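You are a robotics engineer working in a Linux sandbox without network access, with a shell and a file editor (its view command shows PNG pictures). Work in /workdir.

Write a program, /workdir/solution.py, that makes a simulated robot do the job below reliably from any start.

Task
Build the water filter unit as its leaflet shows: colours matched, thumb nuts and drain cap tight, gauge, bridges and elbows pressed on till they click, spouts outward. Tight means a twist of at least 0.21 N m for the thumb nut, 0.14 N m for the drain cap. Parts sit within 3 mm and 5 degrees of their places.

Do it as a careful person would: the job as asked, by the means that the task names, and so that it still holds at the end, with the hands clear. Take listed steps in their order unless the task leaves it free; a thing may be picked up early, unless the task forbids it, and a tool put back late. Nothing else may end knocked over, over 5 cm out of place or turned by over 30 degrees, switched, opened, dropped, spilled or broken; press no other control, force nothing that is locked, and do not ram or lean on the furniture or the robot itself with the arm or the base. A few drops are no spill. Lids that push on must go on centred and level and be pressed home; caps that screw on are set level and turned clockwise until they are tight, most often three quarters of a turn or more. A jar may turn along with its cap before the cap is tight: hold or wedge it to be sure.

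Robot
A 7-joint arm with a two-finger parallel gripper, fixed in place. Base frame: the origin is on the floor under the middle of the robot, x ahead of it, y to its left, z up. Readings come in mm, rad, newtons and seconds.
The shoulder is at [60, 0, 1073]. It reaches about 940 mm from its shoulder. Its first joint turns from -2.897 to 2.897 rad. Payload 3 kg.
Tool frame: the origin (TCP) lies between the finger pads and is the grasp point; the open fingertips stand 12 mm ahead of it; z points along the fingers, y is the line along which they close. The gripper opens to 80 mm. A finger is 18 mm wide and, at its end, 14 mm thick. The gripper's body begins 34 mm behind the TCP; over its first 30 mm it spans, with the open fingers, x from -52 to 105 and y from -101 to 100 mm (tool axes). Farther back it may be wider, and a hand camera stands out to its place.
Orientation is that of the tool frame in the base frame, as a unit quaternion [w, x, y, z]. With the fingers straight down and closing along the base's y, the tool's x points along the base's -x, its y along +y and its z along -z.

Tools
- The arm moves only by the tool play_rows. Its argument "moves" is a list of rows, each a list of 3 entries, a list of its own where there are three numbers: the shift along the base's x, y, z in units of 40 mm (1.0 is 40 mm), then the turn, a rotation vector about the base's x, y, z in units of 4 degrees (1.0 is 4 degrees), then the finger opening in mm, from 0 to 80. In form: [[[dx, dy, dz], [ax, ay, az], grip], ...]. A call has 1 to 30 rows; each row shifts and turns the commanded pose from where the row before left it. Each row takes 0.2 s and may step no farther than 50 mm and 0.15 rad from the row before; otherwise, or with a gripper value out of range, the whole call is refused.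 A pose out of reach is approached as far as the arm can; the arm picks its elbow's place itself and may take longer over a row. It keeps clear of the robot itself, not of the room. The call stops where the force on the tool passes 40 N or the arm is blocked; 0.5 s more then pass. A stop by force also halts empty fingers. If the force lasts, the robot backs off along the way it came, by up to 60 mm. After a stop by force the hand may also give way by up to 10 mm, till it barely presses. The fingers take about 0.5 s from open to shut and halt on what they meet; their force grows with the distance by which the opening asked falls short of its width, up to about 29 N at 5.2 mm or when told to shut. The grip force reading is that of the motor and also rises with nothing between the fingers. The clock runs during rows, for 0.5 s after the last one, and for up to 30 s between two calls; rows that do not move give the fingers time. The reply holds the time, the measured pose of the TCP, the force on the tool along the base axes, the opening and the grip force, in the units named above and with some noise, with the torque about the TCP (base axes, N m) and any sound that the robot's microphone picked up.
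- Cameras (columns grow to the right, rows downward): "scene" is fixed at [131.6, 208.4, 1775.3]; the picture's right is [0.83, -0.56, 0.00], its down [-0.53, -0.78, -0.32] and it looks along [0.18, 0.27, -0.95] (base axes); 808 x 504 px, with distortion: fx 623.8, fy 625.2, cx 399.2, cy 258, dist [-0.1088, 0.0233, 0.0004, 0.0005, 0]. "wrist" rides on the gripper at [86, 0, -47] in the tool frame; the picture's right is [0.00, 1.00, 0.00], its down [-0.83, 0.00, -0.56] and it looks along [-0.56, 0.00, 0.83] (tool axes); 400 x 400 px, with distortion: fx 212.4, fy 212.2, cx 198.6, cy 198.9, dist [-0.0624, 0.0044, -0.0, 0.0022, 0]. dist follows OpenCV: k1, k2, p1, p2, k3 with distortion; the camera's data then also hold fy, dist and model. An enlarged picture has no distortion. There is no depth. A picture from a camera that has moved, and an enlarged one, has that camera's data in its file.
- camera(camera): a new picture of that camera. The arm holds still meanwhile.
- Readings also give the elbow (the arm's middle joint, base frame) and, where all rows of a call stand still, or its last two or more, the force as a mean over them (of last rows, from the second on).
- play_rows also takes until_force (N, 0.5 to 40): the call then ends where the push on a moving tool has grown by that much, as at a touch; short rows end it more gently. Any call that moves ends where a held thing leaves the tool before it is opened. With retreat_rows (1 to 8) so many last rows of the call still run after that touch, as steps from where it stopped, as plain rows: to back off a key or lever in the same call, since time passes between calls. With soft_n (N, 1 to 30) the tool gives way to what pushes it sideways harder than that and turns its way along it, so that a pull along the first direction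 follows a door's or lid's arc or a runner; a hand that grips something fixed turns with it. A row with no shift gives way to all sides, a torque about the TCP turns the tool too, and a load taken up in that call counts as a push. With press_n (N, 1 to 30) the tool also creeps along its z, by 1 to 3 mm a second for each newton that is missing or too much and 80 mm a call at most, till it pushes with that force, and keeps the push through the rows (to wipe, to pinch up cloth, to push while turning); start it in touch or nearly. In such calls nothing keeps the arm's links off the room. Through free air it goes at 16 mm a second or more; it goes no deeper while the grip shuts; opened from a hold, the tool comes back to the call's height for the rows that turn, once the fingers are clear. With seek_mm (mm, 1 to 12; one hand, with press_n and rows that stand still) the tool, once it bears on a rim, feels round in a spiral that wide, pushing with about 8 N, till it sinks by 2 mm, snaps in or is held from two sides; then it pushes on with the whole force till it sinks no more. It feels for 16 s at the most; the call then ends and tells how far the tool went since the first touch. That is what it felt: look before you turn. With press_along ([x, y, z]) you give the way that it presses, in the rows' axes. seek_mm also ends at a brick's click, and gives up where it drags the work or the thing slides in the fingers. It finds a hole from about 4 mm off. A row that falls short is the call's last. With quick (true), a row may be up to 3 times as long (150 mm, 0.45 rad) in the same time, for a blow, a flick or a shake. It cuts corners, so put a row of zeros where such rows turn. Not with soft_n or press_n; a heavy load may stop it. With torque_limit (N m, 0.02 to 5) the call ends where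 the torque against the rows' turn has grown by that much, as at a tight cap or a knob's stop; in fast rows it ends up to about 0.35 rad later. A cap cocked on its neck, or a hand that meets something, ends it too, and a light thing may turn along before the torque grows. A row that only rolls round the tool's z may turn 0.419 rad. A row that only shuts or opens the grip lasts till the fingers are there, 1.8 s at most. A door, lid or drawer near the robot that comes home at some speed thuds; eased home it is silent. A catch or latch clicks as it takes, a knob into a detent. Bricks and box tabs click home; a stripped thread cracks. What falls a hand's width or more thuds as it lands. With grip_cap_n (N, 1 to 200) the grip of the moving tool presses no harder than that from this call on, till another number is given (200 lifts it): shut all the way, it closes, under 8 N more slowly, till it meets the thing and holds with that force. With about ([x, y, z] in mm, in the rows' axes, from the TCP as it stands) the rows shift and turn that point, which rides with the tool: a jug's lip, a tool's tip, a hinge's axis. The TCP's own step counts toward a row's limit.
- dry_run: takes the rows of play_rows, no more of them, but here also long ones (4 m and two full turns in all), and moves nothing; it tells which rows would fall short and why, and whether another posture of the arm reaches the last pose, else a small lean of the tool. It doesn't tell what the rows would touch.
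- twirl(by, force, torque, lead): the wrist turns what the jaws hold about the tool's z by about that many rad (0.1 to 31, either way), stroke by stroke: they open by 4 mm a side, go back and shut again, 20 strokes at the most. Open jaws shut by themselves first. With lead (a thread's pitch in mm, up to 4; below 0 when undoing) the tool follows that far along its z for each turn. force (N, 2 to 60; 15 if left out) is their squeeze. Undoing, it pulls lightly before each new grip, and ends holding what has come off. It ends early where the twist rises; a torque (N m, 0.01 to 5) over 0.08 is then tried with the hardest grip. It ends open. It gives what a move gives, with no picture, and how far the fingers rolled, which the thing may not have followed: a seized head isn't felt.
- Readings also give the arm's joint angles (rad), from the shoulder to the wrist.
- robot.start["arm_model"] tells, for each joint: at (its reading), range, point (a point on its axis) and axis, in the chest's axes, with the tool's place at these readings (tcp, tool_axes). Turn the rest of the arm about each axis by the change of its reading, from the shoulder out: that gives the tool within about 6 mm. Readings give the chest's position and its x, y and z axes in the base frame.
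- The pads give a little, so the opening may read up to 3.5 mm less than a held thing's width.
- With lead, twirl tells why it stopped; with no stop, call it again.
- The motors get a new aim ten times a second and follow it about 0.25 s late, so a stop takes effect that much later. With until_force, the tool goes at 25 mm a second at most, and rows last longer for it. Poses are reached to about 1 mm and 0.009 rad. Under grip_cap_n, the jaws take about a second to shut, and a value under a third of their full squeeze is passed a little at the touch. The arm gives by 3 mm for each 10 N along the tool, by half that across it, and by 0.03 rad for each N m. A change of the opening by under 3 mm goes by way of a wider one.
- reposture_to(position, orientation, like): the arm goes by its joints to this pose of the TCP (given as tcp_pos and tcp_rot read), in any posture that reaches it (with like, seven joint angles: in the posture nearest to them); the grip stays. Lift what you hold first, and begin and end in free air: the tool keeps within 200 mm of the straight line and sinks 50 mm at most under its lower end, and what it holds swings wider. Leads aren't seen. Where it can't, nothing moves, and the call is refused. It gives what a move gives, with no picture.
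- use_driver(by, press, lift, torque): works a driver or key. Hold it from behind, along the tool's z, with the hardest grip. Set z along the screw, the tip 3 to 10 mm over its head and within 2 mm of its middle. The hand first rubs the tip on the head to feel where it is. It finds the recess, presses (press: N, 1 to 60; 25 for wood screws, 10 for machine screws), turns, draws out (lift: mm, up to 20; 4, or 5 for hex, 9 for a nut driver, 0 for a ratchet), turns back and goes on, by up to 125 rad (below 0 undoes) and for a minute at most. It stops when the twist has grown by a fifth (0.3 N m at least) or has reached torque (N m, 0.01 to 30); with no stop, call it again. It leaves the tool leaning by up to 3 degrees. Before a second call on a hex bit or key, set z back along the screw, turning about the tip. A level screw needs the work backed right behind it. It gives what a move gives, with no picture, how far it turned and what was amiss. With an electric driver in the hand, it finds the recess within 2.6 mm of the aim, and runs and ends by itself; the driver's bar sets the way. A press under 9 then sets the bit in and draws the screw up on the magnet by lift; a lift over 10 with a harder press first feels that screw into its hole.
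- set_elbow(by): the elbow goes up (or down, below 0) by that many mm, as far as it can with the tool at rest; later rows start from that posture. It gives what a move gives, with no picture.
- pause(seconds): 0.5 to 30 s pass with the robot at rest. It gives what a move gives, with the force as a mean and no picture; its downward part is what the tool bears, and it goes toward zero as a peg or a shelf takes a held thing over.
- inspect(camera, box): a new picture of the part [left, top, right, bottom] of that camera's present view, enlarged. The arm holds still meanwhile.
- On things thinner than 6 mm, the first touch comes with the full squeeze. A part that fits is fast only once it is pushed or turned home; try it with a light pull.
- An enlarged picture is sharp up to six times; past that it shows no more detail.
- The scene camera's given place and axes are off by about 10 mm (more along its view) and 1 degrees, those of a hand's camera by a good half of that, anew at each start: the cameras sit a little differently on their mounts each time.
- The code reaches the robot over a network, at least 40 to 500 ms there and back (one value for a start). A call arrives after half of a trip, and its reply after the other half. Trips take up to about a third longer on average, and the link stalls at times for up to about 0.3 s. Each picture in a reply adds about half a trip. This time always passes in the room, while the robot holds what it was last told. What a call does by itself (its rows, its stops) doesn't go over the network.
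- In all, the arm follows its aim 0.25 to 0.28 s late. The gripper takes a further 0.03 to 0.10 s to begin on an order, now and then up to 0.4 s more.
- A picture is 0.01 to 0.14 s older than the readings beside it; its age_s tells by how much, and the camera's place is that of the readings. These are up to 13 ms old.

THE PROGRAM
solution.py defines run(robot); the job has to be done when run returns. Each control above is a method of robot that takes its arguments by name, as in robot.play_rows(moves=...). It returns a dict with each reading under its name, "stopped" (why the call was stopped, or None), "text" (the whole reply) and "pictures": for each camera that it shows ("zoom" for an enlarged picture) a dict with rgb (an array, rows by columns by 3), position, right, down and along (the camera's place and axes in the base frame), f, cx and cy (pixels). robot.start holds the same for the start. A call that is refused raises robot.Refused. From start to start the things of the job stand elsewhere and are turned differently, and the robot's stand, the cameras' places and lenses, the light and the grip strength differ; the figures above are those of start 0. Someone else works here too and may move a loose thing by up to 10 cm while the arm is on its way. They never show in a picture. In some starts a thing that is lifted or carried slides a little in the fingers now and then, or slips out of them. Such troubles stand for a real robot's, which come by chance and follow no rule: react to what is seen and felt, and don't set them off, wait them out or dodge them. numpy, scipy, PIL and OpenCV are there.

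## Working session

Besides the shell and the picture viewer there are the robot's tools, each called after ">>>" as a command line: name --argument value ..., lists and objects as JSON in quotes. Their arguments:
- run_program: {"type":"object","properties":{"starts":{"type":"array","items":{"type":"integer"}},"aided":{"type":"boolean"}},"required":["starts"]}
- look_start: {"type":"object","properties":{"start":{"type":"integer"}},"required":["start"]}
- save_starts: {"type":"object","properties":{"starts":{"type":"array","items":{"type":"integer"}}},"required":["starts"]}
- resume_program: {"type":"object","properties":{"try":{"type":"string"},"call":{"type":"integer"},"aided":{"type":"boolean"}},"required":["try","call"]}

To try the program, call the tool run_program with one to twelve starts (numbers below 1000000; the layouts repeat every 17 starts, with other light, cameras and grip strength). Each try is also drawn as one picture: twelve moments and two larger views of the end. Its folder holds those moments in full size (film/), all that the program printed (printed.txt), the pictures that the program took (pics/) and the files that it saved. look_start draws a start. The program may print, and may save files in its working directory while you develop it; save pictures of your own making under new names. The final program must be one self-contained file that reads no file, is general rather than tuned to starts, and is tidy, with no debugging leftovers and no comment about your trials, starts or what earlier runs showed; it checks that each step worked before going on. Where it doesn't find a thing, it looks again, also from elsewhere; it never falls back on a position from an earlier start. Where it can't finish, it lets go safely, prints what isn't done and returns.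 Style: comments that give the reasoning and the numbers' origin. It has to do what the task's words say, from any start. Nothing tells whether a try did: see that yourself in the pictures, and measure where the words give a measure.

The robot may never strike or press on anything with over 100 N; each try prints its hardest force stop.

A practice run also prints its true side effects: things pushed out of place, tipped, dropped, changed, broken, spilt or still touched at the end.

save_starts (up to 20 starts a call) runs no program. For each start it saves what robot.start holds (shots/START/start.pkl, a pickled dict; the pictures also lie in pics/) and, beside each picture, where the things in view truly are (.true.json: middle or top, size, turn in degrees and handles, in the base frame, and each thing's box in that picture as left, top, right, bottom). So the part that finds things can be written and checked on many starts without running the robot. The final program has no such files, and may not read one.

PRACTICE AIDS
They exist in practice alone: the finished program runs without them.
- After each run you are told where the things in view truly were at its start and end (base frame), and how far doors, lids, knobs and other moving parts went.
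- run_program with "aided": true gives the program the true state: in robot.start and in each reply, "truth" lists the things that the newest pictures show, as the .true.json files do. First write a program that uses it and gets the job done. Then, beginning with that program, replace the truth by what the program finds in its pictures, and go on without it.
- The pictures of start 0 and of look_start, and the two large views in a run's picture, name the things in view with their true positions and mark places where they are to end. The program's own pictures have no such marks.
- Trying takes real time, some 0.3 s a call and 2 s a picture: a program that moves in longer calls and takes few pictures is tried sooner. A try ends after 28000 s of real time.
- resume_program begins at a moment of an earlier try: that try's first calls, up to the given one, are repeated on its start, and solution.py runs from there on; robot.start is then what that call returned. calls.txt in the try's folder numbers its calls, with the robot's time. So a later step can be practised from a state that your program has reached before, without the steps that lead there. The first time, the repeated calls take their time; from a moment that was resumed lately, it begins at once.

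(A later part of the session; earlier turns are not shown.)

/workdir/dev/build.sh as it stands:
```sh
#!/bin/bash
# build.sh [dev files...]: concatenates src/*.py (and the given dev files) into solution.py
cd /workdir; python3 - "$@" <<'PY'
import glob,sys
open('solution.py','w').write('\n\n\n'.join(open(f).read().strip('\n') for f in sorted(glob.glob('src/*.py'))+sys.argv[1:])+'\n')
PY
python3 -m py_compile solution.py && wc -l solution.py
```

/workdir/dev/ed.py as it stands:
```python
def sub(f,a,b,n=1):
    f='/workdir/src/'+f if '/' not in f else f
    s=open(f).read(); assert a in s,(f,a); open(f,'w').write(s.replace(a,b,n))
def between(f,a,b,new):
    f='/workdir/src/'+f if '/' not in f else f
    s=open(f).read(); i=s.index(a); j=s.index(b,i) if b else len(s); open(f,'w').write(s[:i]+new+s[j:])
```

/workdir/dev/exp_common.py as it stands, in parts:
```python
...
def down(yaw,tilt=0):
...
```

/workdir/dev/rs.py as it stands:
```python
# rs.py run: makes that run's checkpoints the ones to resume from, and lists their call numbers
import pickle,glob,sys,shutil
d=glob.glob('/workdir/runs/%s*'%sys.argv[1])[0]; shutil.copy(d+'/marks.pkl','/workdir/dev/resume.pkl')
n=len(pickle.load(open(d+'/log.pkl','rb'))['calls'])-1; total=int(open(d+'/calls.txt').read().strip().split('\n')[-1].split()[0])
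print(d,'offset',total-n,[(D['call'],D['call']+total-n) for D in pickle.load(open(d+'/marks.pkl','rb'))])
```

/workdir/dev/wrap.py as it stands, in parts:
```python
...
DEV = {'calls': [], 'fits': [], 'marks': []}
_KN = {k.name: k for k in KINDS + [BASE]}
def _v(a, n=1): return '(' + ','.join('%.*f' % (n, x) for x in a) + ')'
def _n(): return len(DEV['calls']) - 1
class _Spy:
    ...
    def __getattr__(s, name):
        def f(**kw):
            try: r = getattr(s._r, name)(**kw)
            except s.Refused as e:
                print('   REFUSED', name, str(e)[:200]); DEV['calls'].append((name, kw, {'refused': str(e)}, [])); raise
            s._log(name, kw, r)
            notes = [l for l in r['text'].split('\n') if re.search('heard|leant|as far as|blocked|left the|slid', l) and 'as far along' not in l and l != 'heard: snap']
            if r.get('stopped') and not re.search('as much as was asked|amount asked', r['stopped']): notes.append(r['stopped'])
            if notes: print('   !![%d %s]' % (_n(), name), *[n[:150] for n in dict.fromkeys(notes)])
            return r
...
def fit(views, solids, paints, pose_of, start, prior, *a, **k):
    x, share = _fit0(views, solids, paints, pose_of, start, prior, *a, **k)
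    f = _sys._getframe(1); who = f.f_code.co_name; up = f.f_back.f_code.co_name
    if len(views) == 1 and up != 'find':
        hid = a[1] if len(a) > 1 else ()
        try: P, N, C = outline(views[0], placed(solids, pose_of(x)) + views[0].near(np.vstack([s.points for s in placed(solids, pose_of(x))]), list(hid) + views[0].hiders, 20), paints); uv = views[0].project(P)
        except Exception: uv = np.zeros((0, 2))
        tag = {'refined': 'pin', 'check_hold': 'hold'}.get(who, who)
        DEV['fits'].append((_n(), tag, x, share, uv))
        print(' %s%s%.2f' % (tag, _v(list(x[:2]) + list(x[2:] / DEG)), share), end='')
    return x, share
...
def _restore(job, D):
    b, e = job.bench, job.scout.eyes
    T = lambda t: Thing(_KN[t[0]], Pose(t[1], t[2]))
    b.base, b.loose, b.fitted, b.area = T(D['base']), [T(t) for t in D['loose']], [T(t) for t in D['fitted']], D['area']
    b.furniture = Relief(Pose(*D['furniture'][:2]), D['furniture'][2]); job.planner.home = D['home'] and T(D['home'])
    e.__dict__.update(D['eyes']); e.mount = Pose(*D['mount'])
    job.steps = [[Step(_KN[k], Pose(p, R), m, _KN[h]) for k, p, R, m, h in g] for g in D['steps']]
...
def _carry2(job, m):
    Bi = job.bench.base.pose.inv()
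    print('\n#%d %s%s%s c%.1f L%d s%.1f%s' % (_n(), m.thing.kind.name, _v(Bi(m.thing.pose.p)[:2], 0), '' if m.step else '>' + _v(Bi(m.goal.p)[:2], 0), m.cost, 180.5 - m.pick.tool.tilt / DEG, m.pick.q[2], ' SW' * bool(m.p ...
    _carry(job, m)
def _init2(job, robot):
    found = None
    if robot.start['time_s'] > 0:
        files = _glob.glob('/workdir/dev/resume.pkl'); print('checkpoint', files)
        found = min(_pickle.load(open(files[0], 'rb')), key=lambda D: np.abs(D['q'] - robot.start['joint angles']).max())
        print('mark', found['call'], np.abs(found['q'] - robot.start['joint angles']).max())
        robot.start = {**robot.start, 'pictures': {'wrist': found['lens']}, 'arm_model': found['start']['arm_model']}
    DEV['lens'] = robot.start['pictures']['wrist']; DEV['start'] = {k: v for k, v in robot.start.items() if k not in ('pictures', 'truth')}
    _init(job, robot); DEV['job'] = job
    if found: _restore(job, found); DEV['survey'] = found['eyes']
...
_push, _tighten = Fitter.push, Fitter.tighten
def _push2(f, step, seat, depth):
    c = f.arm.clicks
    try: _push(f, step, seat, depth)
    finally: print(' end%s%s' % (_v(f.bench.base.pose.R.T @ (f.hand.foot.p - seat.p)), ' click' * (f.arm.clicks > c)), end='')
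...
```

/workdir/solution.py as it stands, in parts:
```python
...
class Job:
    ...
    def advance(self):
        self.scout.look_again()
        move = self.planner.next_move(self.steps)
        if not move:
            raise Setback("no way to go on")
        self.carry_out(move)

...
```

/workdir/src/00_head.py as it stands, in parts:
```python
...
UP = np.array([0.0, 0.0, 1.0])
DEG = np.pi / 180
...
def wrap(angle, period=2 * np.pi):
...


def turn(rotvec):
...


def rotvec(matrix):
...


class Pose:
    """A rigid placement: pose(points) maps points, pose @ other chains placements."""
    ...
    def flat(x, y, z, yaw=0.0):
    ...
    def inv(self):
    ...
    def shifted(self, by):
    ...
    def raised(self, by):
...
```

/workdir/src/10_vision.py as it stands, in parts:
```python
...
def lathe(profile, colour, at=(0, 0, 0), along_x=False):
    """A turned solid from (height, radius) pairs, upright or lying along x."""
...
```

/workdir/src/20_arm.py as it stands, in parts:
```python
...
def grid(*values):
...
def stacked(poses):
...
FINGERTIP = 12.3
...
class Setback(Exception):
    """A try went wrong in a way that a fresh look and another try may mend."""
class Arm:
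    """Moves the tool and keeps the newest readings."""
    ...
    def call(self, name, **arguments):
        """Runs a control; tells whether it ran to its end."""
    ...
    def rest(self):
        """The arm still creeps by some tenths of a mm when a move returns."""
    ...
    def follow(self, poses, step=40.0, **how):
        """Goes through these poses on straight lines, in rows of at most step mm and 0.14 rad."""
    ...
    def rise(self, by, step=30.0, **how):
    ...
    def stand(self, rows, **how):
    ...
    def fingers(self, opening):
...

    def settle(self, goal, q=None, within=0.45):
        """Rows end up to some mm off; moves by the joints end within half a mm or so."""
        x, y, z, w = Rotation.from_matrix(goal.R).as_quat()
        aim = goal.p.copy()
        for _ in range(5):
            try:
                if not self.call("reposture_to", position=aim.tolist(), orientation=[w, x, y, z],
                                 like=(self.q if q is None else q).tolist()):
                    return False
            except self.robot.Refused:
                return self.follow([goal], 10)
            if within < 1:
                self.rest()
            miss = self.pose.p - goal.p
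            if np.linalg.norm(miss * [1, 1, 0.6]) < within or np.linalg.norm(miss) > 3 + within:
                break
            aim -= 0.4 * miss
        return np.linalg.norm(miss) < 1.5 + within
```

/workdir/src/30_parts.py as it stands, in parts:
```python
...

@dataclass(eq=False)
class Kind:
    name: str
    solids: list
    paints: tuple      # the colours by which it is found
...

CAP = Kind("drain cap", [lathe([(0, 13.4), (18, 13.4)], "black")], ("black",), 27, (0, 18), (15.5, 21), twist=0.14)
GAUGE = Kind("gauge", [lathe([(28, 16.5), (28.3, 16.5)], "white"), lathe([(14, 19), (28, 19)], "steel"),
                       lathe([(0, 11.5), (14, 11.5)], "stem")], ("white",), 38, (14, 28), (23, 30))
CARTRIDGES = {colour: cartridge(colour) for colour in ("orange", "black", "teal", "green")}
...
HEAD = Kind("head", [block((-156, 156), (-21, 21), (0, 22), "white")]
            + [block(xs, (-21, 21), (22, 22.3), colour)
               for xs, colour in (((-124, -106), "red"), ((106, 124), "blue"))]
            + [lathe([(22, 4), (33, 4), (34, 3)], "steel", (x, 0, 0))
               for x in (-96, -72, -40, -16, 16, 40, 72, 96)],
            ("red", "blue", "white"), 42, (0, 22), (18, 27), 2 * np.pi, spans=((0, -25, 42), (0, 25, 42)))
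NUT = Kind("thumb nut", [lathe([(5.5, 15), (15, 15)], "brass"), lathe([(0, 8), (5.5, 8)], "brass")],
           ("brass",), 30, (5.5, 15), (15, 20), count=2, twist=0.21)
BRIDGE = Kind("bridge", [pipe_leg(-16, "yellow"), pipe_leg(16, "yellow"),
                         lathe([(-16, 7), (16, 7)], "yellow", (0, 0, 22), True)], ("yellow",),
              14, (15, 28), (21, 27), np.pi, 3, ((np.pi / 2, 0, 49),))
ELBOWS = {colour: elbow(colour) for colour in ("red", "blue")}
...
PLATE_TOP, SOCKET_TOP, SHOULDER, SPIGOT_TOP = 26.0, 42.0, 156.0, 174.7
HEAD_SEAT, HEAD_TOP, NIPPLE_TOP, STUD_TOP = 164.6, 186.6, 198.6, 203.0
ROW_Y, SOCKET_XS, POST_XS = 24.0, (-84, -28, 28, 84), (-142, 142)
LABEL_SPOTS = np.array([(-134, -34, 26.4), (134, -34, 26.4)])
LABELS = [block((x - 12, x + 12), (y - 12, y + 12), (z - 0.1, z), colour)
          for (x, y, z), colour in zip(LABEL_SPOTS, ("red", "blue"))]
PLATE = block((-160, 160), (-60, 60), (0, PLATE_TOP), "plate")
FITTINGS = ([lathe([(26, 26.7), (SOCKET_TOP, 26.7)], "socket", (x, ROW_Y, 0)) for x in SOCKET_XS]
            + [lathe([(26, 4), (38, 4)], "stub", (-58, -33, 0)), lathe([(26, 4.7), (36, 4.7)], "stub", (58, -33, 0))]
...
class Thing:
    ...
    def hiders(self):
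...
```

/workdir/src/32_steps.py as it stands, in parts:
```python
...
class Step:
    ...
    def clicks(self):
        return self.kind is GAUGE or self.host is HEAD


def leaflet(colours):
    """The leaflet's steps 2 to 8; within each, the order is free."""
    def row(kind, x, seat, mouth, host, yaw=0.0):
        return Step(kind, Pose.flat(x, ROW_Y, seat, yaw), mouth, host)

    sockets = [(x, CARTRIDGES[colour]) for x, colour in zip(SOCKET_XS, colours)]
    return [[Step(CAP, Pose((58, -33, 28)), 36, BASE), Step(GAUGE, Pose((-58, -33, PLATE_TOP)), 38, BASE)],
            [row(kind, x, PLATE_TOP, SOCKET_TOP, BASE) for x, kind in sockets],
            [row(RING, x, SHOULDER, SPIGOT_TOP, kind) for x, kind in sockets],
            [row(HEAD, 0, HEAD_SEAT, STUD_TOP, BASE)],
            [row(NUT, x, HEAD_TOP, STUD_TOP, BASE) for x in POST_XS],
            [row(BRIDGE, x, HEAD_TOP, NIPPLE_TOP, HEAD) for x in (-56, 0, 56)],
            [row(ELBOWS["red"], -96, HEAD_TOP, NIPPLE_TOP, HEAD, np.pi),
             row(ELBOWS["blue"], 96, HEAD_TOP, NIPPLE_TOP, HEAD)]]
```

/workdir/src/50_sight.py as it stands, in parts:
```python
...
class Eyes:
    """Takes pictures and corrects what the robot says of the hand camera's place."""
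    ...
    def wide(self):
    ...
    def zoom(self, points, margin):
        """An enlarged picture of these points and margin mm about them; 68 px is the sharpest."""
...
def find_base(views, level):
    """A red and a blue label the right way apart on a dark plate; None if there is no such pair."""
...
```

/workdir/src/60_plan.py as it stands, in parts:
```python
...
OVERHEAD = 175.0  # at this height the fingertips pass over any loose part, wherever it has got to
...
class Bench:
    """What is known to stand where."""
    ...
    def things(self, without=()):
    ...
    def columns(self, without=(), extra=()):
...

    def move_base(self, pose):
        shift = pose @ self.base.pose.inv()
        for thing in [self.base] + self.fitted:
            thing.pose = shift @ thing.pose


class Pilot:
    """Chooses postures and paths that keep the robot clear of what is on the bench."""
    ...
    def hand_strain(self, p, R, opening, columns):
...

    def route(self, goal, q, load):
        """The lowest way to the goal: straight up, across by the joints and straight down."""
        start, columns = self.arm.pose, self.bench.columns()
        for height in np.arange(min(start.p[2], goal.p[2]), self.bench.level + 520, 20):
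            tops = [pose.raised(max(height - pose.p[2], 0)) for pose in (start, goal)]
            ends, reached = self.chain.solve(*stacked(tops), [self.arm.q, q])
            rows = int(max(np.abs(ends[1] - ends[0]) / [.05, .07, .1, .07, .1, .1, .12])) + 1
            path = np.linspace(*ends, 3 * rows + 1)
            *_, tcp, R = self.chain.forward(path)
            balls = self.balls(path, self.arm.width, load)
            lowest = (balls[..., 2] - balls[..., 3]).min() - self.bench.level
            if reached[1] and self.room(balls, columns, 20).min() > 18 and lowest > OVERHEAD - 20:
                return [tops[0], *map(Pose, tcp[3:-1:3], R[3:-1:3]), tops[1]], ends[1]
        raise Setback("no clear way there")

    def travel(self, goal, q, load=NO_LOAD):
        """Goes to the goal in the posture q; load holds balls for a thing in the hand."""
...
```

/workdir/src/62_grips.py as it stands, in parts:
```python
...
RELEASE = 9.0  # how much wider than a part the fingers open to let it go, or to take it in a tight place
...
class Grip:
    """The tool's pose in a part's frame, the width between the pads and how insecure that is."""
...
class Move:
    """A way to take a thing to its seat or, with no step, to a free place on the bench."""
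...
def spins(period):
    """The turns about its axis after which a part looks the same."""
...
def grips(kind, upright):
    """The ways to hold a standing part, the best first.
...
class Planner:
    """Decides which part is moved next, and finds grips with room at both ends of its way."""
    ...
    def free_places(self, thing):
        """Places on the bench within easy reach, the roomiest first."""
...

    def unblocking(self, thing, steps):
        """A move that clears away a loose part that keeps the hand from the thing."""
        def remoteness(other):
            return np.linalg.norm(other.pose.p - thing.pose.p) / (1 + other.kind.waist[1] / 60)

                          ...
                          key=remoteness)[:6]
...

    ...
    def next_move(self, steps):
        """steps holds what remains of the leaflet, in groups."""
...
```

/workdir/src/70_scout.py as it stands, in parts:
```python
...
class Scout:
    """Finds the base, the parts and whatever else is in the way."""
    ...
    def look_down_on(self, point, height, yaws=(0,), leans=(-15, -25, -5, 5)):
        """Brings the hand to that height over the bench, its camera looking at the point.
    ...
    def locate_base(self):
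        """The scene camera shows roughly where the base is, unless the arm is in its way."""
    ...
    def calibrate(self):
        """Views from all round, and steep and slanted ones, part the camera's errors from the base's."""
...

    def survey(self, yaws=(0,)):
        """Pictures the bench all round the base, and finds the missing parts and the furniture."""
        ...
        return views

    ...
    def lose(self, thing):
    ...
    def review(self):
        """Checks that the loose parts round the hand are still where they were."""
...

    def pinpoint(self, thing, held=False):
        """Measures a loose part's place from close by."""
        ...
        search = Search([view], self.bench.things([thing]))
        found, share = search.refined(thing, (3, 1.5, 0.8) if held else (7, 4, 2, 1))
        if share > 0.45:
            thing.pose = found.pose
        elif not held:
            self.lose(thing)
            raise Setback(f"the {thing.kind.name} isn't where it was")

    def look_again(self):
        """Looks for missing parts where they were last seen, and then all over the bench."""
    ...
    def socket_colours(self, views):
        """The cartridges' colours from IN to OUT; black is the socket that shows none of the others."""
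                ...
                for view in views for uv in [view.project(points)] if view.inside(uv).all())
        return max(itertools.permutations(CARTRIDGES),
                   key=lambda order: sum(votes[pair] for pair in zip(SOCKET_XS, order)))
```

View /workdir/dev/t.png

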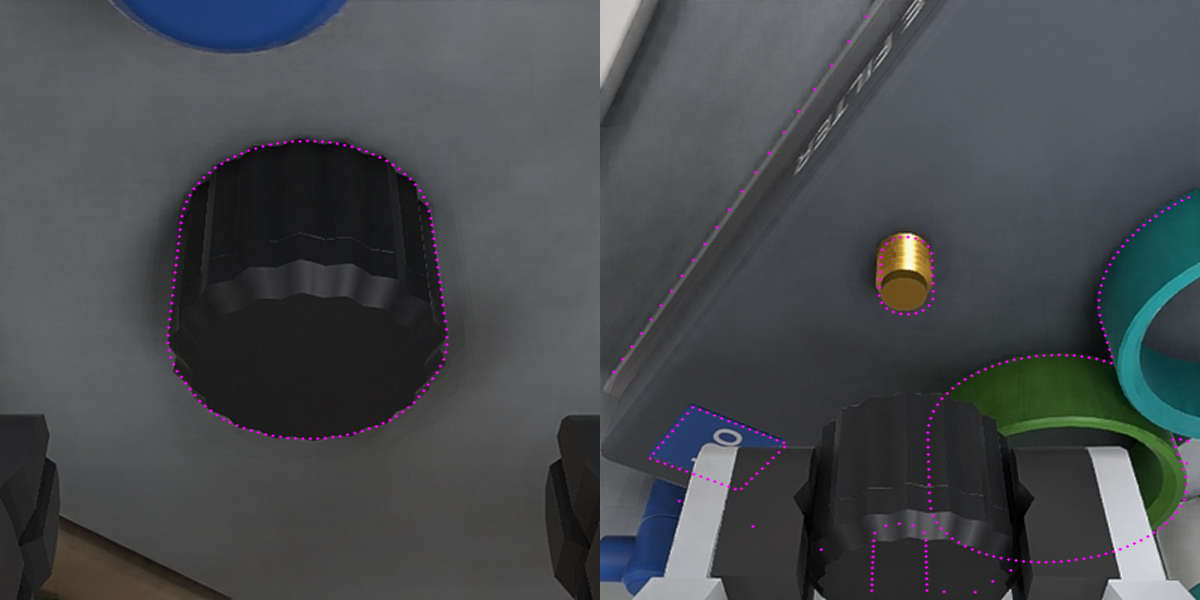

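```bash
cd /workdir; cat > /tmp/e.py <<'E'
exec(open('/workdir/dev/ed.py').read())
sub('30_parts.py','''CAP = Kind("drain cap", [lathe([(0, 13.4), (18, 13.4)], "black")], ("black",), 27, (0, 18), (15.5, 21), twist=0.14)''',
'''CAP = Kind("drain cap", [lathe([(0, 13.6), (15.5, 13.6), (18, 11.1)], "black")], ("black",),
           27, (0, 16), (15.5, 19), twist=0.14)''')
sub('30_parts.py','lathe([(5.5, 15), (15, 15)], "brass")','lathe([(5.5, 14.8), (15, 14.8)], "brass")')
between('30_parts.py','FITTINGS = (','\n\n@dataclass(eq=False)\nclass Thing','''SOCKETS = [lathe([(26, 26.7), (SOCKET_TOP, 26.7)], "socket", (x, ROW_Y, 0)) for x in SOCKET_XS]
STUBS = [lathe([(26, 4), (38, 4)], "stub", (-58, -33, 0)), lathe([(26, 4.7), (35, 4.7), (36, 4)], "brass", (58, -33, 0))]
POSTS = [lathe(profile, "post", (x, ROW_Y, 0)) for x in POST_XS
         for profile in ([(26, 7), (HEAD_SEAT, 7)], [(HEAD_SEAT, 4), (STUD_TOP, 4)])]
BASE = Kind("base", [*LABELS, PLATE, *SOCKETS, *STUBS, *POSTS], ("red", "blue", "orange", "teal", "green", "brass"),
            period=2 * np.pi)
''')
sub('32_steps.py','STUD_TOP, BASE) for x in POST_XS]','STUD_TOP, HEAD) for x in POST_XS]')
sub('32_steps.py','return self.kind is GAUGE or self.host is HEAD','return self.kind in (GAUGE, BRIDGE, *ELBOWS.values())')
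between('20_arm.py','    def settle(',None,'''    def settle(self, goal, q=None, within=0.5, points=((0, 0, 0),)):
        """Brings these points of the tool's frame to within so many mm of where the goal has them.

        Rows end up to some mm off; moves by the joints end within a mm, differently each time.
        """
        aim = goal
        for _ in range(5):
            x, y, z, w = Rotation.from_matrix(aim.R).as_quat()
            try:
                if not self.call("reposture_to", position=aim.p.tolist(), orientation=[w, x, y, z],
                                 like=(self.q if q is None else q).tolist()):
                    return False
            except self.robot.Refused:
                return self.follow([goal], 10)
            if within < 1:
                self.rest()
            miss = np.linalg.norm((self.pose(points) - goal(points)) * [1, 1, 0.4], axis=1).max()
            if miss < within or miss > 4 + within:
                break
            aim = Pose(aim.p + 0.4 * (goal.p - self.pose.p), turn(0.4 * rotvec(goal.R @ self.pose.R.T)) @ aim.R)
        return miss < 2 + within
''')
sub('60_plan.py','''    def route(self, goal, q, load):''','''    def widest_roll(self, tool, q, opening, limit):
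        """The longest arc that the last joint alone can turn there: the turn to its start, and its length."""
        turns = np.arange(self.chain.low[6] + 0.3, self.chain.high[6] - 0.3, 3 * DEG) - q[6]
        tools = [tool @ Pose.flat(0, 0, 0, by) for by in turns]
        arcs, count = ndimage.label(self.hand_strain(*stacked(tools), opening, self.bench.columns()) <= limit)
        if not count:
            raise Setback("no room to turn the hand")
        arc = turns[arcs == 1 + np.bincount(arcs)[1:].argmax()]
        return arc[0], arc[-1] - arc[0]

    def route(self, goal, q, load):''')
sub('62_grips.py','''    def unblocking(self''','''    def putting_down(self, kind, grip, origin):
        """Where the part in the hand can be stood: where it came from, or else on a free place."""
        others = (Pose.flat(*place, origin.yaw) for place in self.free_places(Thing(kind, origin)))
        for pose in itertools.chain([origin], [] if kind is HEAD else others):
            poses = [pose @ spin for spin in spins(min(kind.period, np.pi))]
            reach = self.reach(poses, grip, grip.width + RELEASE, self.bench.columns())
            if reach.cost < np.inf:
                yield Move(Thing(kind, origin), grip, place=reach, cost=reach.cost)

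    def unblocking(self''')
sub('70_scout.py','''    def survey(self''','''    def check_base(self):
        """Measures the base's place anew from its labels, wherever it has got to."""
        bench = self.bench
        for yaws in ((0, -40, 40), (60, -60, 0)):
            self.look_down_on(bench.base.pose(LABEL_SPOTS.mean(0)), 350, yaws, (-30, -22, -15))
            base = find_base([self.eyes.wide()], bench.level)
            if base:
                near = np.abs(base(LABEL_SPOTS) - bench.base.pose(LABEL_SPOTS)).max() < 3
                base = bench.base.pose if near else Pose((*base.p[:2], bench.level), base.R)
                views = [self.eyes.zoom(base(spot), 30) for spot in LABEL_SPOTS]
                x, share = fit(views, BASE.solids, ("red", "blue"), lambda x: base @ Pose.flat(*x[:2], 0, x[2]),
                               np.zeros(3), np.array([5, 5, 0.04]), (5, 3, 1.5, 1),
                               [solid for thing in bench.things([bench.base]) for solid in thing.hiders])
                if share > 0.5:
                    return bench.move_base(base @ Pose.flat(*x[:2], 0, x[2]))
        raise Setback("the base isn't where it was")

    def survey(self''')
sub('70_scout.py','''    def pinpoint(self, thing, held=False):''','''    def pinpoint(self, thing):''')
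sub('70_scout.py','''(3, 1.5, 0.8) if held else (7, 4, 2, 1))
        if share > 0.45:
            thing.pose = found.pose
        elif not held:
            self.lose(thing)
            raise Setback(f"the {thing.kind.name} isn't where it was")
''','''(7, 4, 2, 1))
        if share < 0.45:
            self.lose(thing)
            raise Setback(f"the {thing.kind.name} isn't where it was")
        thing.pose = found.pose
''')
sub('70_scout.py','''        return max(itertools.permutations(CARTRIDGES),
                   key=lambda order: sum(votes[pair] for pair in zip(SOCKET_XS, order)))''','''        colours = max(itertools.permutations(CARTRIDGES),
                      key=lambda order: sum(votes[pair] for pair in zip(SOCKET_XS, order)))
        for socket, colour in zip(SOCKETS, colours):
            socket.colour = colour
        return colours''')
sub('60_plan.py','''    def move_base(self''','''    def hiders(self, without=()):
        return [solid for thing in self.things(without) for solid in thing.hiders]

    def move_base(self''')
sub('70_scout.py','''(5, 3, 1.5, 1),
                               [solid for thing in bench.things([bench.base]) for solid in thing.hiders])''','''(5, 3, 1.5, 1), bench.hiders([bench.base]))''')
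E
python3 /tmp/e.py
cat > src/72_hands.py <<'E'
# ---------------------------------------------------------------- handling the parts

class Hand:
    """Takes a part, keeps track of how it sits in the fingers, and sets it down."""

    def __init__(self, scout):
        self.scout, self.pilot = scout, scout.pilot
        self.arm, self.eyes, self.bench = scout.arm, scout.eyes, scout.bench
        self.held = None    # a Thing, placed in the tool's frame
        self.origin = None  # where it stood
        self.width, self.looked = 0, None

    @property
    def load(self):
        """Balls round what is held."""
        corners = self.held.pose(self.held.kind.corners) if self.held else np.zeros((0, 3))
        return np.append(corners, np.full((len(corners), 1), 2), 1)

    @property
    def foot(self):
        return self.arm.pose @ self.held.pose

    def holds(self):
        return self.arm.width > self.width - 5

    def come_over(self, tool, q, height):
        """Comes to a pose that much higher than the tool's, or to one over all loose parts."""
        lowest = np.min(self.load[:, :3] @ tool.R[2], initial=-FINGERTIP)
        self.pilot.travel(tool.raised(max(height, self.bench.level + OVERHEAD - tool.p[2] - lowest)), q, self.load)

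    def lower(self, goal, q, *settling):
        """Goes down to the goal, feeling for anything in the way."""
        over = Pose((*goal.p[:2], self.arm.pose.p[2]), goal.R)
        if not (self.arm.follow([over, goal.raised(2)], 15, until_force=3.5) and self.arm.settle(goal, q, *settling)):
            raise Setback("something was in the way")

    def grasp(self, move):
        arm, thing, pick = self.arm, move.thing, move.pick
        # Of the poses in which the part looks the same, this is the one that the grip refers to.
        hold = move.grip.pose @ Pose((0, pick.sweep, 0))
        thing.pose = pick.tool @ hold.inv()
        arm.fingers(pick.opening)
        self.come_over(pick.tool, pick.q, 50)
        self.scout.review()
        if thing.kind is not BASE:
            # The last look is taken with the fingertips just over the part.
            top = thing.pose(thing.kind.corners)[:, 2].max()
            self.lower(pick.tool.raised(max(top - pick.tool.p[2] + 20, 5)), pick.q, 1.5)
            self.scout.pinpoint(thing)
        self.lower(thing.pose @ hold, pick.q, 0.8)
        arm.fingers(0)
        # The pads give by up to 3.5 mm.
        if not -4.5 < arm.width - move.grip.width < 2:
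            arm.fingers(pick.opening)
            raise Setback(f"the fingers missed the {thing.kind.name}")
        self.width = arm.width

    def take(self, move):
        arm, thing = self.arm, move.thing
        self.grasp(move)
        arm.rest()
        # Shutting has centred the part between the pads, and squared it with them.
        grip = thing.pose @ move.grip.pose
        side = arm.pose.R[:, 1] * [1, 1, 0]
        twist = rotvec(arm.pose.R @ grip.R.T)[2]
        squared = Pose(grip.p + side * (side @ (arm.pose.p - grip.p)), turn(twist * UP) @ grip.R)
        self.origin = squared @ move.grip.pose.inv()
        self.bench.loose.remove(thing)
        self.held = Thing(thing.kind, arm.pose.inv() @ self.origin)
        self.looked = self.look()
        # A slow start lets the part settle in the pads.
        if not (arm.rise(10, 5) and self.holds()):
            raise Setback(f"the {thing.kind.name} didn't come up")

    def look(self):
        """How the part seems to sit: it can slide in the pads' plane and swing about their axis."""
        kind, held = self.held.kind, self.held.pose
        view = self.eyes.zoom(self.foot(kind.corners), 10)

        def pose_of(x):
            return view.tool @ Pose([x[0], 0, x[1]], turn([0, x[2], 0])) @ held

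        return fit([view], kind.solids, kind.paints, pose_of, np.zeros(3), np.array([1, 1, 0.03]),
                   (1.5, 1, 0.8), self.bench.hiders())

    def check_hold(self):
        if not self.holds():
            raise Setback(f"the {self.held.kind.name} slipped out")
        self.look()

    def open(self):
        self.arm.fingers(self.width + RELEASE + 1.5)

    def let_go(self):
        """Opens and rises clear of the part; gives it as it stands."""
        thing, self.held = Thing(self.held.kind, self.foot), None
        self.open()
        top = thing.pose(thing.kind.corners)[:, 2].max()
        self.arm.rise(max(top - self.arm.pose.p[2] + 22, 5), 8)
        return thing

    def set_down(self, move):
        """Stands the held part on the bench."""
        goal, q = move.goal, move.place.q
        self.come_over(move.place.tool, q, 30)
        self.check_hold()
        self.lower(goal.raised(5) @ self.held.pose.inv(), q, 1.5)
        self.arm.rise(-12, 1, until_force=2)
        thing = self.let_go()
        thing.pose = Pose.flat(*thing.pose.p[:2], self.bench.level, thing.pose.yaw)
        self.bench.loose.append(thing)

    def slide(self, move):
        """Slides the base along the bench by one of its sockets."""
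        arm, bench = self.arm, self.bench
        self.grasp(move)
        grip = arm.pose.inv() @ bench.base.pose
        arm.follow([arm.pose.shifted(move.place.tool.p - move.pick.tool.p)], 5, until_force=15)
        pose = arm.pose @ grip
        bench.move_base(Pose.flat(*pose.p[:2], bench.level, pose.yaw))
        self.open()
        arm.rise(40, 10)
        self.scout.check_base()


class Fitter:
    """Puts the held part on its seat and makes it fast."""

    def __init__(self, hand):
        self.hand, self.arm, self.eyes, self.bench, self.pilot = hand, hand.arm, hand.eyes, hand.bench, hand.pilot

    def aim(self, step, seat):
        """The seat as a close look at what carries it shows it."""
        bench, hand = self.bench, self.hand
        host = next(thing for thing in bench.things() if thing.kind is step.host)
        mouth = seat.p + (bench.level + step.mouth - seat.p[2]) * UP
        view = self.eyes.zoom(mouth, 50)

        def shift(x):
            return Pose(mouth) @ Pose.flat(x[0], x[1], 0, x[2]) @ Pose(-mouth)

        x, share = fit([view], host.kind.solids, host.kind.paints, lambda x: shift(x) @ host.pose, np.zeros(3),
                       np.array([1.5, 1.5, 0.003]), (3, 1.5, 0.8, 0.6),
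                       bench.hiders([host]) + Thing(step.kind, hand.foot).hiders)
        if share < 0.4:
            raise Setback(f"the {step.kind.name}'s seat isn't where it was")
        return shift(x) @ seat

    def fit(self, move):
        hand, step, seat, q = self.hand, move.step, move.goal, move.place.q
        kind, depth = step.kind, step.mouth - step.seat.p[2]
        if kind.twist:
            start, stroke = self.pilot.widest_roll(move.place.tool, q, move.place.opening, max(move.place.cost, 0.5))
            seat, q = seat @ Pose.flat(0, 0, 0, -start), q + start * np.eye(7)[6]
        hand.come_over(seat @ hand.held.pose.inv(), q, depth + 30)
        hand.lower(seat.raised(depth + 28) @ hand.held.pose.inv(), q, 1.5)
        hand.check_hold()
        if kind is not HEAD:
            seat = self.aim(step, seat)
        holes = hand.held.pose(grid({HEAD: POST_XS, BRIDGE: (-16, 16)}.get(kind, 0), 0, 0))
        hand.lower(seat.raised(depth + 3) @ hand.held.pose.inv(), q, 0.6, holes)
        self.enter(step, seat, depth)
        if kind.twist:
            self.screw(kind, seat, q, stroke)
        else:
            self.push(step, seat)
        hand.let_go()
        self.bench.fitted.append(Thing(kind, seat))
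        self.verify(step, seat)

    def press(self, force, rows, **how):
        self.arm.stand(rows, press_n=force, press_along=[0, 0, -1], **how)
        if not self.hand.holds():
            raise Setback(f"the {self.hand.held.kind.name} slipped out")

    def enter(self, step, seat, depth):
        """Gets the part's hole over its peg, or its foot into its socket."""
        def entered():
            return self.hand.foot.p[2] < seat.p[2] + depth - 3

        self.clicks = self.arm.clicks
        self.press(4, 8)
        for _ in range(2):
            if not entered():
                self.press(6 if step.kind.twist else 12, 10, seek_mm=4)
        if not entered():
            raise Setback(f"the {step.kind.name} didn't find its seat")

    def push(self, step, seat):
        # The pads slip along the fingers at about 21 N.
        self.press(13, 10)
        short = self.hand.foot.p[2] - seat.p[2]
        if abs(short) > 2:
            raise Setback(f"the {step.kind.name} stopped {short:.1f} mm short of its seat")
        if step.clicks and self.arm.clicks == self.clicks:
            raise Setback(f"the {step.kind.name} didn't click")

    def verify(self, step, seat):
        thing = self.bench.fitted[-1]
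        view = self.eyes.zoom(seat(step.kind.corners), 12)
        fit([view], step.kind.solids, step.kind.paints, lambda x: seat.shifted(x), np.zeros(3),
            np.array([0.5, 0.5, 5]), (4, 2, 1, 0.8), self.bench.hiders([thing]))

    def roll(self, axis, angle, pace, **how):
        """Turns the hand clockwise about the upright through axis, by pace rad a row."""
        tool, rows = self.arm.pose, int(abs(angle) / pace) + 1
        return self.arm.follow([Pose(axis) @ Pose.flat(0, 0, 0, -angle * (i + 1) / rows) @ Pose(-axis) @ tool
                                for i in range(rows)], **how)

    def screw(self, kind, seat, q, stroke):
        arm, hand = self.arm, self.hand
        regrip = Pose(seat.p + (kind.grips[0] + 1) * UP, (seat @ hand.held.pose.inv()).R)
        # A nut takes six turns, the cap under two.
        for _ in range(int(18 * np.pi / stroke) + 3):
            free = self.roll(seat.p, q[6] + stroke - arm.q[6], 0.13, press_n=2, torque_limit=0.1)
            if not free and self.tighten(kind, seat, q[6] + stroke - arm.q[6]):
                return
            hand.open()
            self.roll(seat.p, q[6] - arm.q[6], 0.13)
            arm.settle(regrip, q, 0.7)
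            arm.fingers(0)
        raise Setback(f"the {kind.name} didn't get tight")

    def tighten(self, kind, seat, room):
        twists = []
        for _ in range(int(min(room, 50 * DEG) / (4 * DEG))):
            self.roll(seat.p, 4 * DEG, 2.1 * DEG)
            twists.append(self.arm.state["torque"][2])
            if len(twists) >= 3 and np.median(twists[-3:]) > 1.3 * kind.twist:
                return True
        return len(twists) > 8 and np.median(twists) > kind.twist
E
cat > src/80_job.py <<'E'
# ---------------------------------------------------------------- the job

class Job:
    def __init__(self, robot):
        self.arm = Arm(robot)
        self.bench = Bench(self.arm.chain.shoulder)
        self.pilot = Pilot(self.arm, self.bench)
        self.scout, self.planner = Scout(Eyes(robot, self.arm), self.pilot), Planner(self.pilot)
        self.hand = Hand(self.scout)
        self.fitter = Fitter(self.hand)
        self.steps = None

    def prepare(self):
        self.scout.locate_base()
        self.scout.calibrate()
        self.steps = leaflet(self.scout.socket_colours(self.scout.survey()))

    def advance(self):
        self.scout.look_again()
        move = self.planner.next_move(self.steps)
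        if not move:
            raise Setback("no way to go on")
        self.carry_out(move)

    def carry_out(self, move):
        if move.thing is self.bench.base:
            return self.hand.slide(move)
        self.hand.take(move)
        if not move.step:
            return self.hand.set_down(move)
        self.fitter.fit(move)
        self.steps[0].remove(move.step)
        if not self.steps[0]:
            self.steps.pop(0)
            self.scout.check_base()

    def recover(self):
        """Empties the hand and looks at what has become of things."""
        arm, hand = self.arm, self.hand
        if hand.held and hand.holds():
            arm.rise(25, 5, until_force=15)
            grip = Grip(hand.held.pose.inv(), hand.width, 0)
            hand.set_down(next(self.planner.putting_down(hand.held.kind, grip, hand.origin)))
        elif hand.held:
            self.scout.last_seen.append(arm.pose.p)
            hand.held = None
        arm.rise(30, 10)
        self.scout.check_base()

    def work(self):
        for setbacks in range(4):
            try:
                if setbacks:
                    self.recover()
                if self.steps is None:
                    self.prepare()
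                while self.steps:
                    self.advance()
                return
            except Setback as setback:
                print("Setback:", setback)


def run(robot):
    Job(robot).work()
E
cat > /tmp/e.py <<'E'
exec(open('/workdir/dev/ed.py').read())
W='/workdir/dev/wrap.py'
sub(W,"if len(views) == 1 and up != 'find':","if len(views) <= 2 and up != 'find':")
sub(W,"'check_hold': 'hold'}","'look': 'hold', 'check_base': 'base', 'verify': 'ver'}")
sub(W,"print(' %s%s%.2f' % (tag, _v(list(x[:2]) + list(x[2:] / DEG)), share), end='')","""print(' %s%s%.2f' % (tag, _v(x if tag == 'ver' else list(x[:2]) + list(x[2:] / DEG)), share), end='')
        job = DEV['job']; T = DEV['calls'][-1][2].get('truth')
        if tag == 'hold' and T:
            k = job.hand.held.kind; mid = job.hand.foot((k.corners.min(0) + k.corners.max(0)) / 2)
            t = min(T, key=lambda t: np.linalg.norm(t['centre'] - mid)); d = job.arm.pose.R.T @ (t['centre'] - mid)
            if np.linalg.norm(d) > 1.8 or t['tilt'] > 1: print(' TRUE%s t%s' % (_v(d), t['tilt']), end='')""")
sub(W,"e.__dict__.update(D['eyes'])","""for sock, c in zip(SOCKETS, ('orange', 'black', 'teal', 'green')): sock.colour = c
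    e.__dict__.update(D['eyes'])""")
sub(W,"def _push2(f, step, seat, depth):\n    c = f.arm.clicks\n    try: _push(f, step, seat, depth)","def _push2(f, step, seat):\n    c = f.clicks\n    try: _push(f, step, seat)")
sub(W,"""if r.get('stopped') and not re.search('as much as was asked|amount asked', r['stopped'])""","""if 'seek_mm' in kw: print(' SEEK', end='')
            if r.get('stopped') and not re.search('as much as was asked|amount asked|it sank and bears', r['stopped'])""")
sub(W,"'heard|leant|as far as|blocked|left the|slid'","'heard|leant|blocked|left the|slid'")
sub(W,"print('   !![%d %s]' % (_n(), name), *[n[:150] for n in dict.fromkeys(notes)])","print(' !![%d %s]' % (_n(), name[:6]), *[n[:110] for n in dict.fromkeys(notes)], end='')")
sub(W,"print('checkpoint', files)","pass")
E
python3 /tmp/e.py; python3 dev/rs.py 022; dev/build.sh dev/wrap.py
```

```text
/workdir/runs/022_start3 offset 146 [(0, 146), (42, 188)]
2044 solution.py
```

```bash
cd /workdir; cat > /tmp/e.py <<'E'
exec(open('/workdir/dev/ed.py').read())
W='/workdir/dev/wrap.py'
sub(W,"def _v(a, n=1)","""_print, _out = print, open('dev.txt', 'w')
def print(*a, **k):
    if a and re.match('Setback|Not done|Done|\\ncpu|\\nCRASH', str(a[0])):
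        _print('[%d]' % _n(), *[str(x).strip() for x in a]); _print('\\n**[%d]' % _n(), *a, file=_out, flush=True, end='')
    else: _print(*a, **k, file=_out, flush=True)
def _v(a, n=1)""")
sub(W,"print('\\n' + ' < '","print('\\nCRASH ' + ' < '")
E
python3 /tmp/e.py; dev/build.sh dev/wrap.py
```

```text
2049 solution.py
```

>>> run_program --starts '[3,1,13,14]' --aided true

```text
start 3: the program ran to its end; ended at 2301 s after 1118 calls; force stops 0; side effects: none; picture: runs/023_start3/film.png
truly, at the start (base frame, mm): filter base middle [534.0, 435.0, 841.0], turned -45.0 degrees; sediment cartridge middle [659.0, 522.0, 814.0], turned 2.0 degrees; carbon cartridge middle [221.0, 541.0, 814.0], turned -139.0 degrees; membrane cartridge middle [709.0, 450.0, 814.0], turned -90.0 degrees; mineral cartridge middle [454.0, 684.0, 814.0], turned -164.0 degrees; seal ring middle [371.0, 676.0, 744.0], turned 131.0 degrees; seal ring middle [379.0, 612.0, 744.0], turned -179.0 degrees; seal ring middle [340.0, 481.0, 744.0], turned -99.0 degrees; seal ring middle [325.0, 585.0, 744.0], turned -96.0 degrees; filter head middle [509.0, 301.0, 757.0], turned -43.0 degrees; pressure gauge middle [773.0, 373.0, 754.0], turned 47.0 degrees; drain cap middle [716.0, 284.0, 749.0], turned -137.0 degrees; thumb nut middle [794.0, 315.0, 748.0], turned 33.0 degrees; thumb nut middle [536.0, 151.0, 748.0], turned 77.0 degrees; bridge pipe middle [297.0, 386.0, 755.0], turned -176.0 degrees; bridge pipe middle [439.0, 259.0, 755.0], turned -113.0 degrees
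truly, at the end (base frame, mm): filter base middle [535.0, 435.0, 841.0], turned -46.0 degrees; sediment cartridge middle [494.0, 512.0, 840.0], turned -98.0 degrees; carbon cartridge middle [533.0, 472.0, 840.0], turned -170.0 degrees; membrane cartridge middle [572.0, 432.0, 840.0], turned -81.0 degrees; mineral cartridge middle [610.0, 392.0, 840.0], turned -165.0 degrees; filter head middle [553.0, 452.0, 921.0], turned -46.0 degrees; pressure gauge middle [471.0, 453.0, 780.0], turned -25.0 degrees; drain cap middle [552.0, 371.0, 775.0], turned -118.0 degrees; thumb nut middle [452.0, 553.0, 934.0], turned 88.0 degrees; thumb nut middle [652.0, 351.0, 934.0], turned 167.0 degrees; bridge pipe middle [592.0, 411.0, 942.0], turned 134.0 degrees; bridge pipe middle [553.0, 452.0, 942.0], turned -46.0 degrees; bridge pipe middle [514.0, 492.0, 942.0], turned -46.0 degrees; inlet elbow middle [481.0, 526.0, 942.0], turned -46.0 degrees; outlet elbow middle [625.0, 378.0, 942.0], turned -45.0 degrees; filter leaflet middle [777.0, 628.0, 873.0], turned -42.0 degrees
[687] Setback: the head isn't where it was
[1118] cpu 175 s, calls 1119, pictures 177

start 1: the program ran to its end; ended at 1665 s after 1066 calls; force stops 1, the hardest at 40 N; side effects: none; picture: runs/023_start1/film.png
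truly, at the start (base frame, mm): filter base middle [487.0, 340.0, 841.0], turned -46.0 degrees; sediment cartridge middle [654.0, 361.0, 814.0], turned 166.0 degrees; carbon cartridge middle [419.0, 713.0, 814.0], turned -45.0 degrees; membrane cartridge middle [583.0, 425.0, 814.0], turned -174.0 degrees; mineral cartridge middle [307.0, 593.0, 814.0], turned 147.0 degrees; seal ring middle [195.0, 346.0, 744.0], turned 145.0 degrees; seal ring middle [447.0, 541.0, 744.0], turned 146.0 degrees; seal ring middle [365.0, 525.0, 744.0], turned -149.0 degrees; seal ring middle [304.0, 466.0, 744.0], turned -107.0 degrees; filter head middle [355.0, 316.0, 757.0], turned -44.0 degrees; pressure gauge middle [627.0, 175.0, 754.0], turned -151.0 degrees; drain cap middle [467.0, 98.0, 749.0], turned 155.0 degrees; thumb nut middle [723.0, 321.0, 748.0], turned -99.0 degrees; thumb nut middle [814.0, 337.0, 748.0], turned 77.0 degrees; bridge pipe middle [176.0, 418.0, 755.0], turned 151.0 degrees; bridge pipe middle [256.0, 301.0, 755.0], turned 56.0 degrees
truly, at the end (base frame, mm): filter base middle [487.0, 340.0, 841.0], turned -47.0 degrees; sediment cartridge middle [447.0, 418.0, 840.0], turned -36.0 degrees; carbon cartridge middle [486.0, 377.0, 840.0], turned -122.0 degrees; membrane cartridge middle [524.0, 337.0, 840.0], turned 179.0 degrees; mineral cartridge middle [562.0, 297.0, 840.0], turned 135.0 degrees; filter head middle [505.0, 357.0, 921.0], turned -47.0 degrees; pressure gauge middle [423.0, 360.0, 780.0], turned -28.0 degrees; drain cap middle [503.0, 275.0, 775.0], turned 177.0 degrees; thumb nut middle [602.0, 254.0, 934.0], turned -38.0 degrees; thumb nut middle [407.0, 460.0, 934.0], turned -28.0 degrees; bridge pipe middle [466.0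, 398.0, 942.0], turned 133.0 degrees; bridge pipe middle [543.0, 316.0, 942.0], turned 133.0 degrees; bridge pipe middle [505.0, 357.0, 942.0], turned 133.0 degrees; inlet elbow middle [434.0, 432.0, 942.0], turned -46.0 degrees; outlet elbow middle [575.0, 282.0, 942.0], turned -46.0 degrees; filter leaflet middle [675.0, 602.0, 873.0], turned -46.0 degrees
[1066] cpu 150 s, calls 1067, pictures 174

start 13: the program ran to its end; ended at 1988 s after 1124 calls; force stops 0; side effects: none; picture: runs/023_start13/film.png
truly, at the start (base frame, mm): filter base middle [392.0, 506.0, 841.0], turned -45.0 degrees; sediment cartridge middle [558.0, 493.0, 814.0], turned -81.0 degrees; carbon cartridge middle [75.0, 666.0, 814.0], turned -88.0 degrees; membrane cartridge middle [444.0, 154.0, 814.0], turned 61.0 degrees; mineral cartridge middle [243.0, 715.0, 814.0], turned -128.0 degrees; seal ring middle [169.0, 617.0, 744.0], turned 41.0 degrees; seal ring middle [48.0, 549.0, 744.0], turned -6.0 degrees; seal ring middle [444.0, 603.0, 744.0], turned -26.0 degrees; seal ring middle [105.0, 576.0, 744.0], turned -19.0 degrees; filter head middle [314.0, 426.0, 757.0], turned -44.0 degrees; pressure gauge middle [509.0, 322.0, 754.0], turned -38.0 degrees; drain cap middle [620.0, 409.0, 749.0], turned 172.0 degrees; thumb nut middle [447.0, 286.0, 748.0], turned -141.0 degrees; thumb nut middle [578.0, 352.0, 748.0], turned 157.0 degrees; bridge pipe middle [196.0, 455.0, 755.0], turned -79.0 degrees; bridge pipe middle [303.0, 342.0, 755.0], turned 156.0 degrees
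truly, at the end (base frame, mm): filter base middle [400.0, 508.0, 841.0], turned -49.0 degrees; sediment cartridge middle [364.0, 588.0, 840.0], turned 54.0 degrees; carbon cartridge middle [400.0, 545.0, 840.0], turned -123.0 degrees; membrane cartridge middle [437.0, 503.0, 840.0], turned -44.0 degrees; mineral cartridge middle [473.0, 460.0, 840.0], turned -122.0 degrees; filter head middle [418.0, 525.0, 921.0], turned -49.0 degrees; pressure gauge middle [337.0, 530.0, 780.0], turned 107.0 degrees; drain cap middle [413.0, 442.0, 775.0], turned -135.0 degrees; thumb nut middle [325.0, 631.0, 934.0], turned 47.0 degrees; thumb nut middle [511.0, 416.0, 934.0], turned -168.0 degrees; bridge pipe middle [381.0, 567.0, 942.0], turned -50.0 degrees; bridge pipe middle [418.0, 525.0, 942.0], turned 131.0 degrees; bridge pipe middle [455.0, 482.0, 942.0], turned -50.0 degrees; inlet elbow middle [351.0, 603.0, 942.0], turned -50.0 degrees; outlet elbow middle [485.0, 447.0, 942.0], turned -49.0 degrees; filter leaflet middle [599.0, 701.0, 873.0], turned -51.0 degrees
[153] Setback: the seal ring isn't where it was
[822] Setback: the thumb nut's seat isn't where it was
[1124] cpu 168 s, calls 1125, pictures 190

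start 14: the program ran to its end; ended at 881 s after 564 calls; force stops 0; side effects: fu carbon is still touched; picture: runs/023_start14/film.png
truly, at the start (base frame, mm): filter base middle [560.0, 254.0, 841.0], turned -46.0 degrees; sediment cartridge middle [864.0, 212.0, 814.0], turned 141.0 degrees; carbon cartridge middle [596.0, 408.0, 814.0], turned 154.0 degrees; membrane cartridge middle [809.0, 139.0, 814.0], turned -136.0 degrees; mineral cartridge middle [531.0, 478.0, 814.0], turned 164.0 degrees; seal ring middle [277.0, 292.0, 744.0], turned 116.0 degrees; seal ring middle [325.0, 428.0, 744.0], turned 0.0 degrees; seal ring middle [351.0, 203.0, 744.0], turned -74.0 degrees; seal ring middle [289.0, 382.0, 744.0], turned 46.0 degrees; filter head middle [486.0, 174.0, 757.0], turned -47.0 degrees; pressure gauge middle [555.0, -7.0, 754.0], turned -170.0 degrees; drain cap middle [648.0, 333.0, 749.0], turned 25.0 degrees; thumb nut middle [638.0, -12.0, 748.0], turned -54.0 degrees; thumb nut middle [733.0, 232.0, 748.0], turned 120.0 degrees; bridge pipe middle [402.0, 164.0, 755.0], turned 137.0 degrees; bridge pipe middle [335.0, 320.0, 755.0], turned -90.0 degrees
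truly, at the end (base frame, mm): filter base middle [560.0, 254.0, 841.0], turned -46.0 degrees; sediment cartridge middle [864.0, 212.0, 814.0], turned 141.0 degrees; carbon cartridge middle [557.0, 291.0, 885.0], turned -167.0 degrees; membrane cartridge middle [597.0, 250.0, 840.0], turned -119.0 degrees; mineral cartridge middle [531.0, 478.0, 814.0], turned 164.0 degrees; seal ring middle [277.0, 292.0, 744.0], turned 116.0 degrees; seal ring middle [325.0, 428.0, 744.0], turned 0.0 degrees; seal ring middle [351.0, 203.0, 744.0], turned -74.0 degrees; seal ring middle [289.0, 382.0, 744.0], turned 46.0 degrees; filter head middle [486.0, 174.0, 757.0], turned -47.0 degrees; pressure gauge middle [496.0, 272.0, 780.0], turned -125.0 degrees; drain cap middle [577.0, 189.0, 775.0], turned 35.0 degrees; thumb nut middle [638.0, -12.0, 748.0], turned -54.0 degrees; thumb nut middle [370.0, 384.0, 748.0], turned 170.0 degrees; bridge pipe middle [402.0, 164.0, 755.0], turned 137.0 degrees; bridge pipe middle [335.0, 320.0, 755.0], turned -90.0 degrees
[444] Setback: the black cartridge's seat isn't where it was
[484] Setback: the black cartridge's seat isn't where it was
[524] Setback: the black cartridge's seat isn't where it was
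[564] Setback: the black cartridge's seat isn't where it was
[564] cpu 141 s, calls 565, pictures 106
```

```bash
cd /workdir; ls -d runs/02[3-9]*
```

```text
runs/023_start1
runs/023_start13
runs/023_start14
runs/023_start3
```

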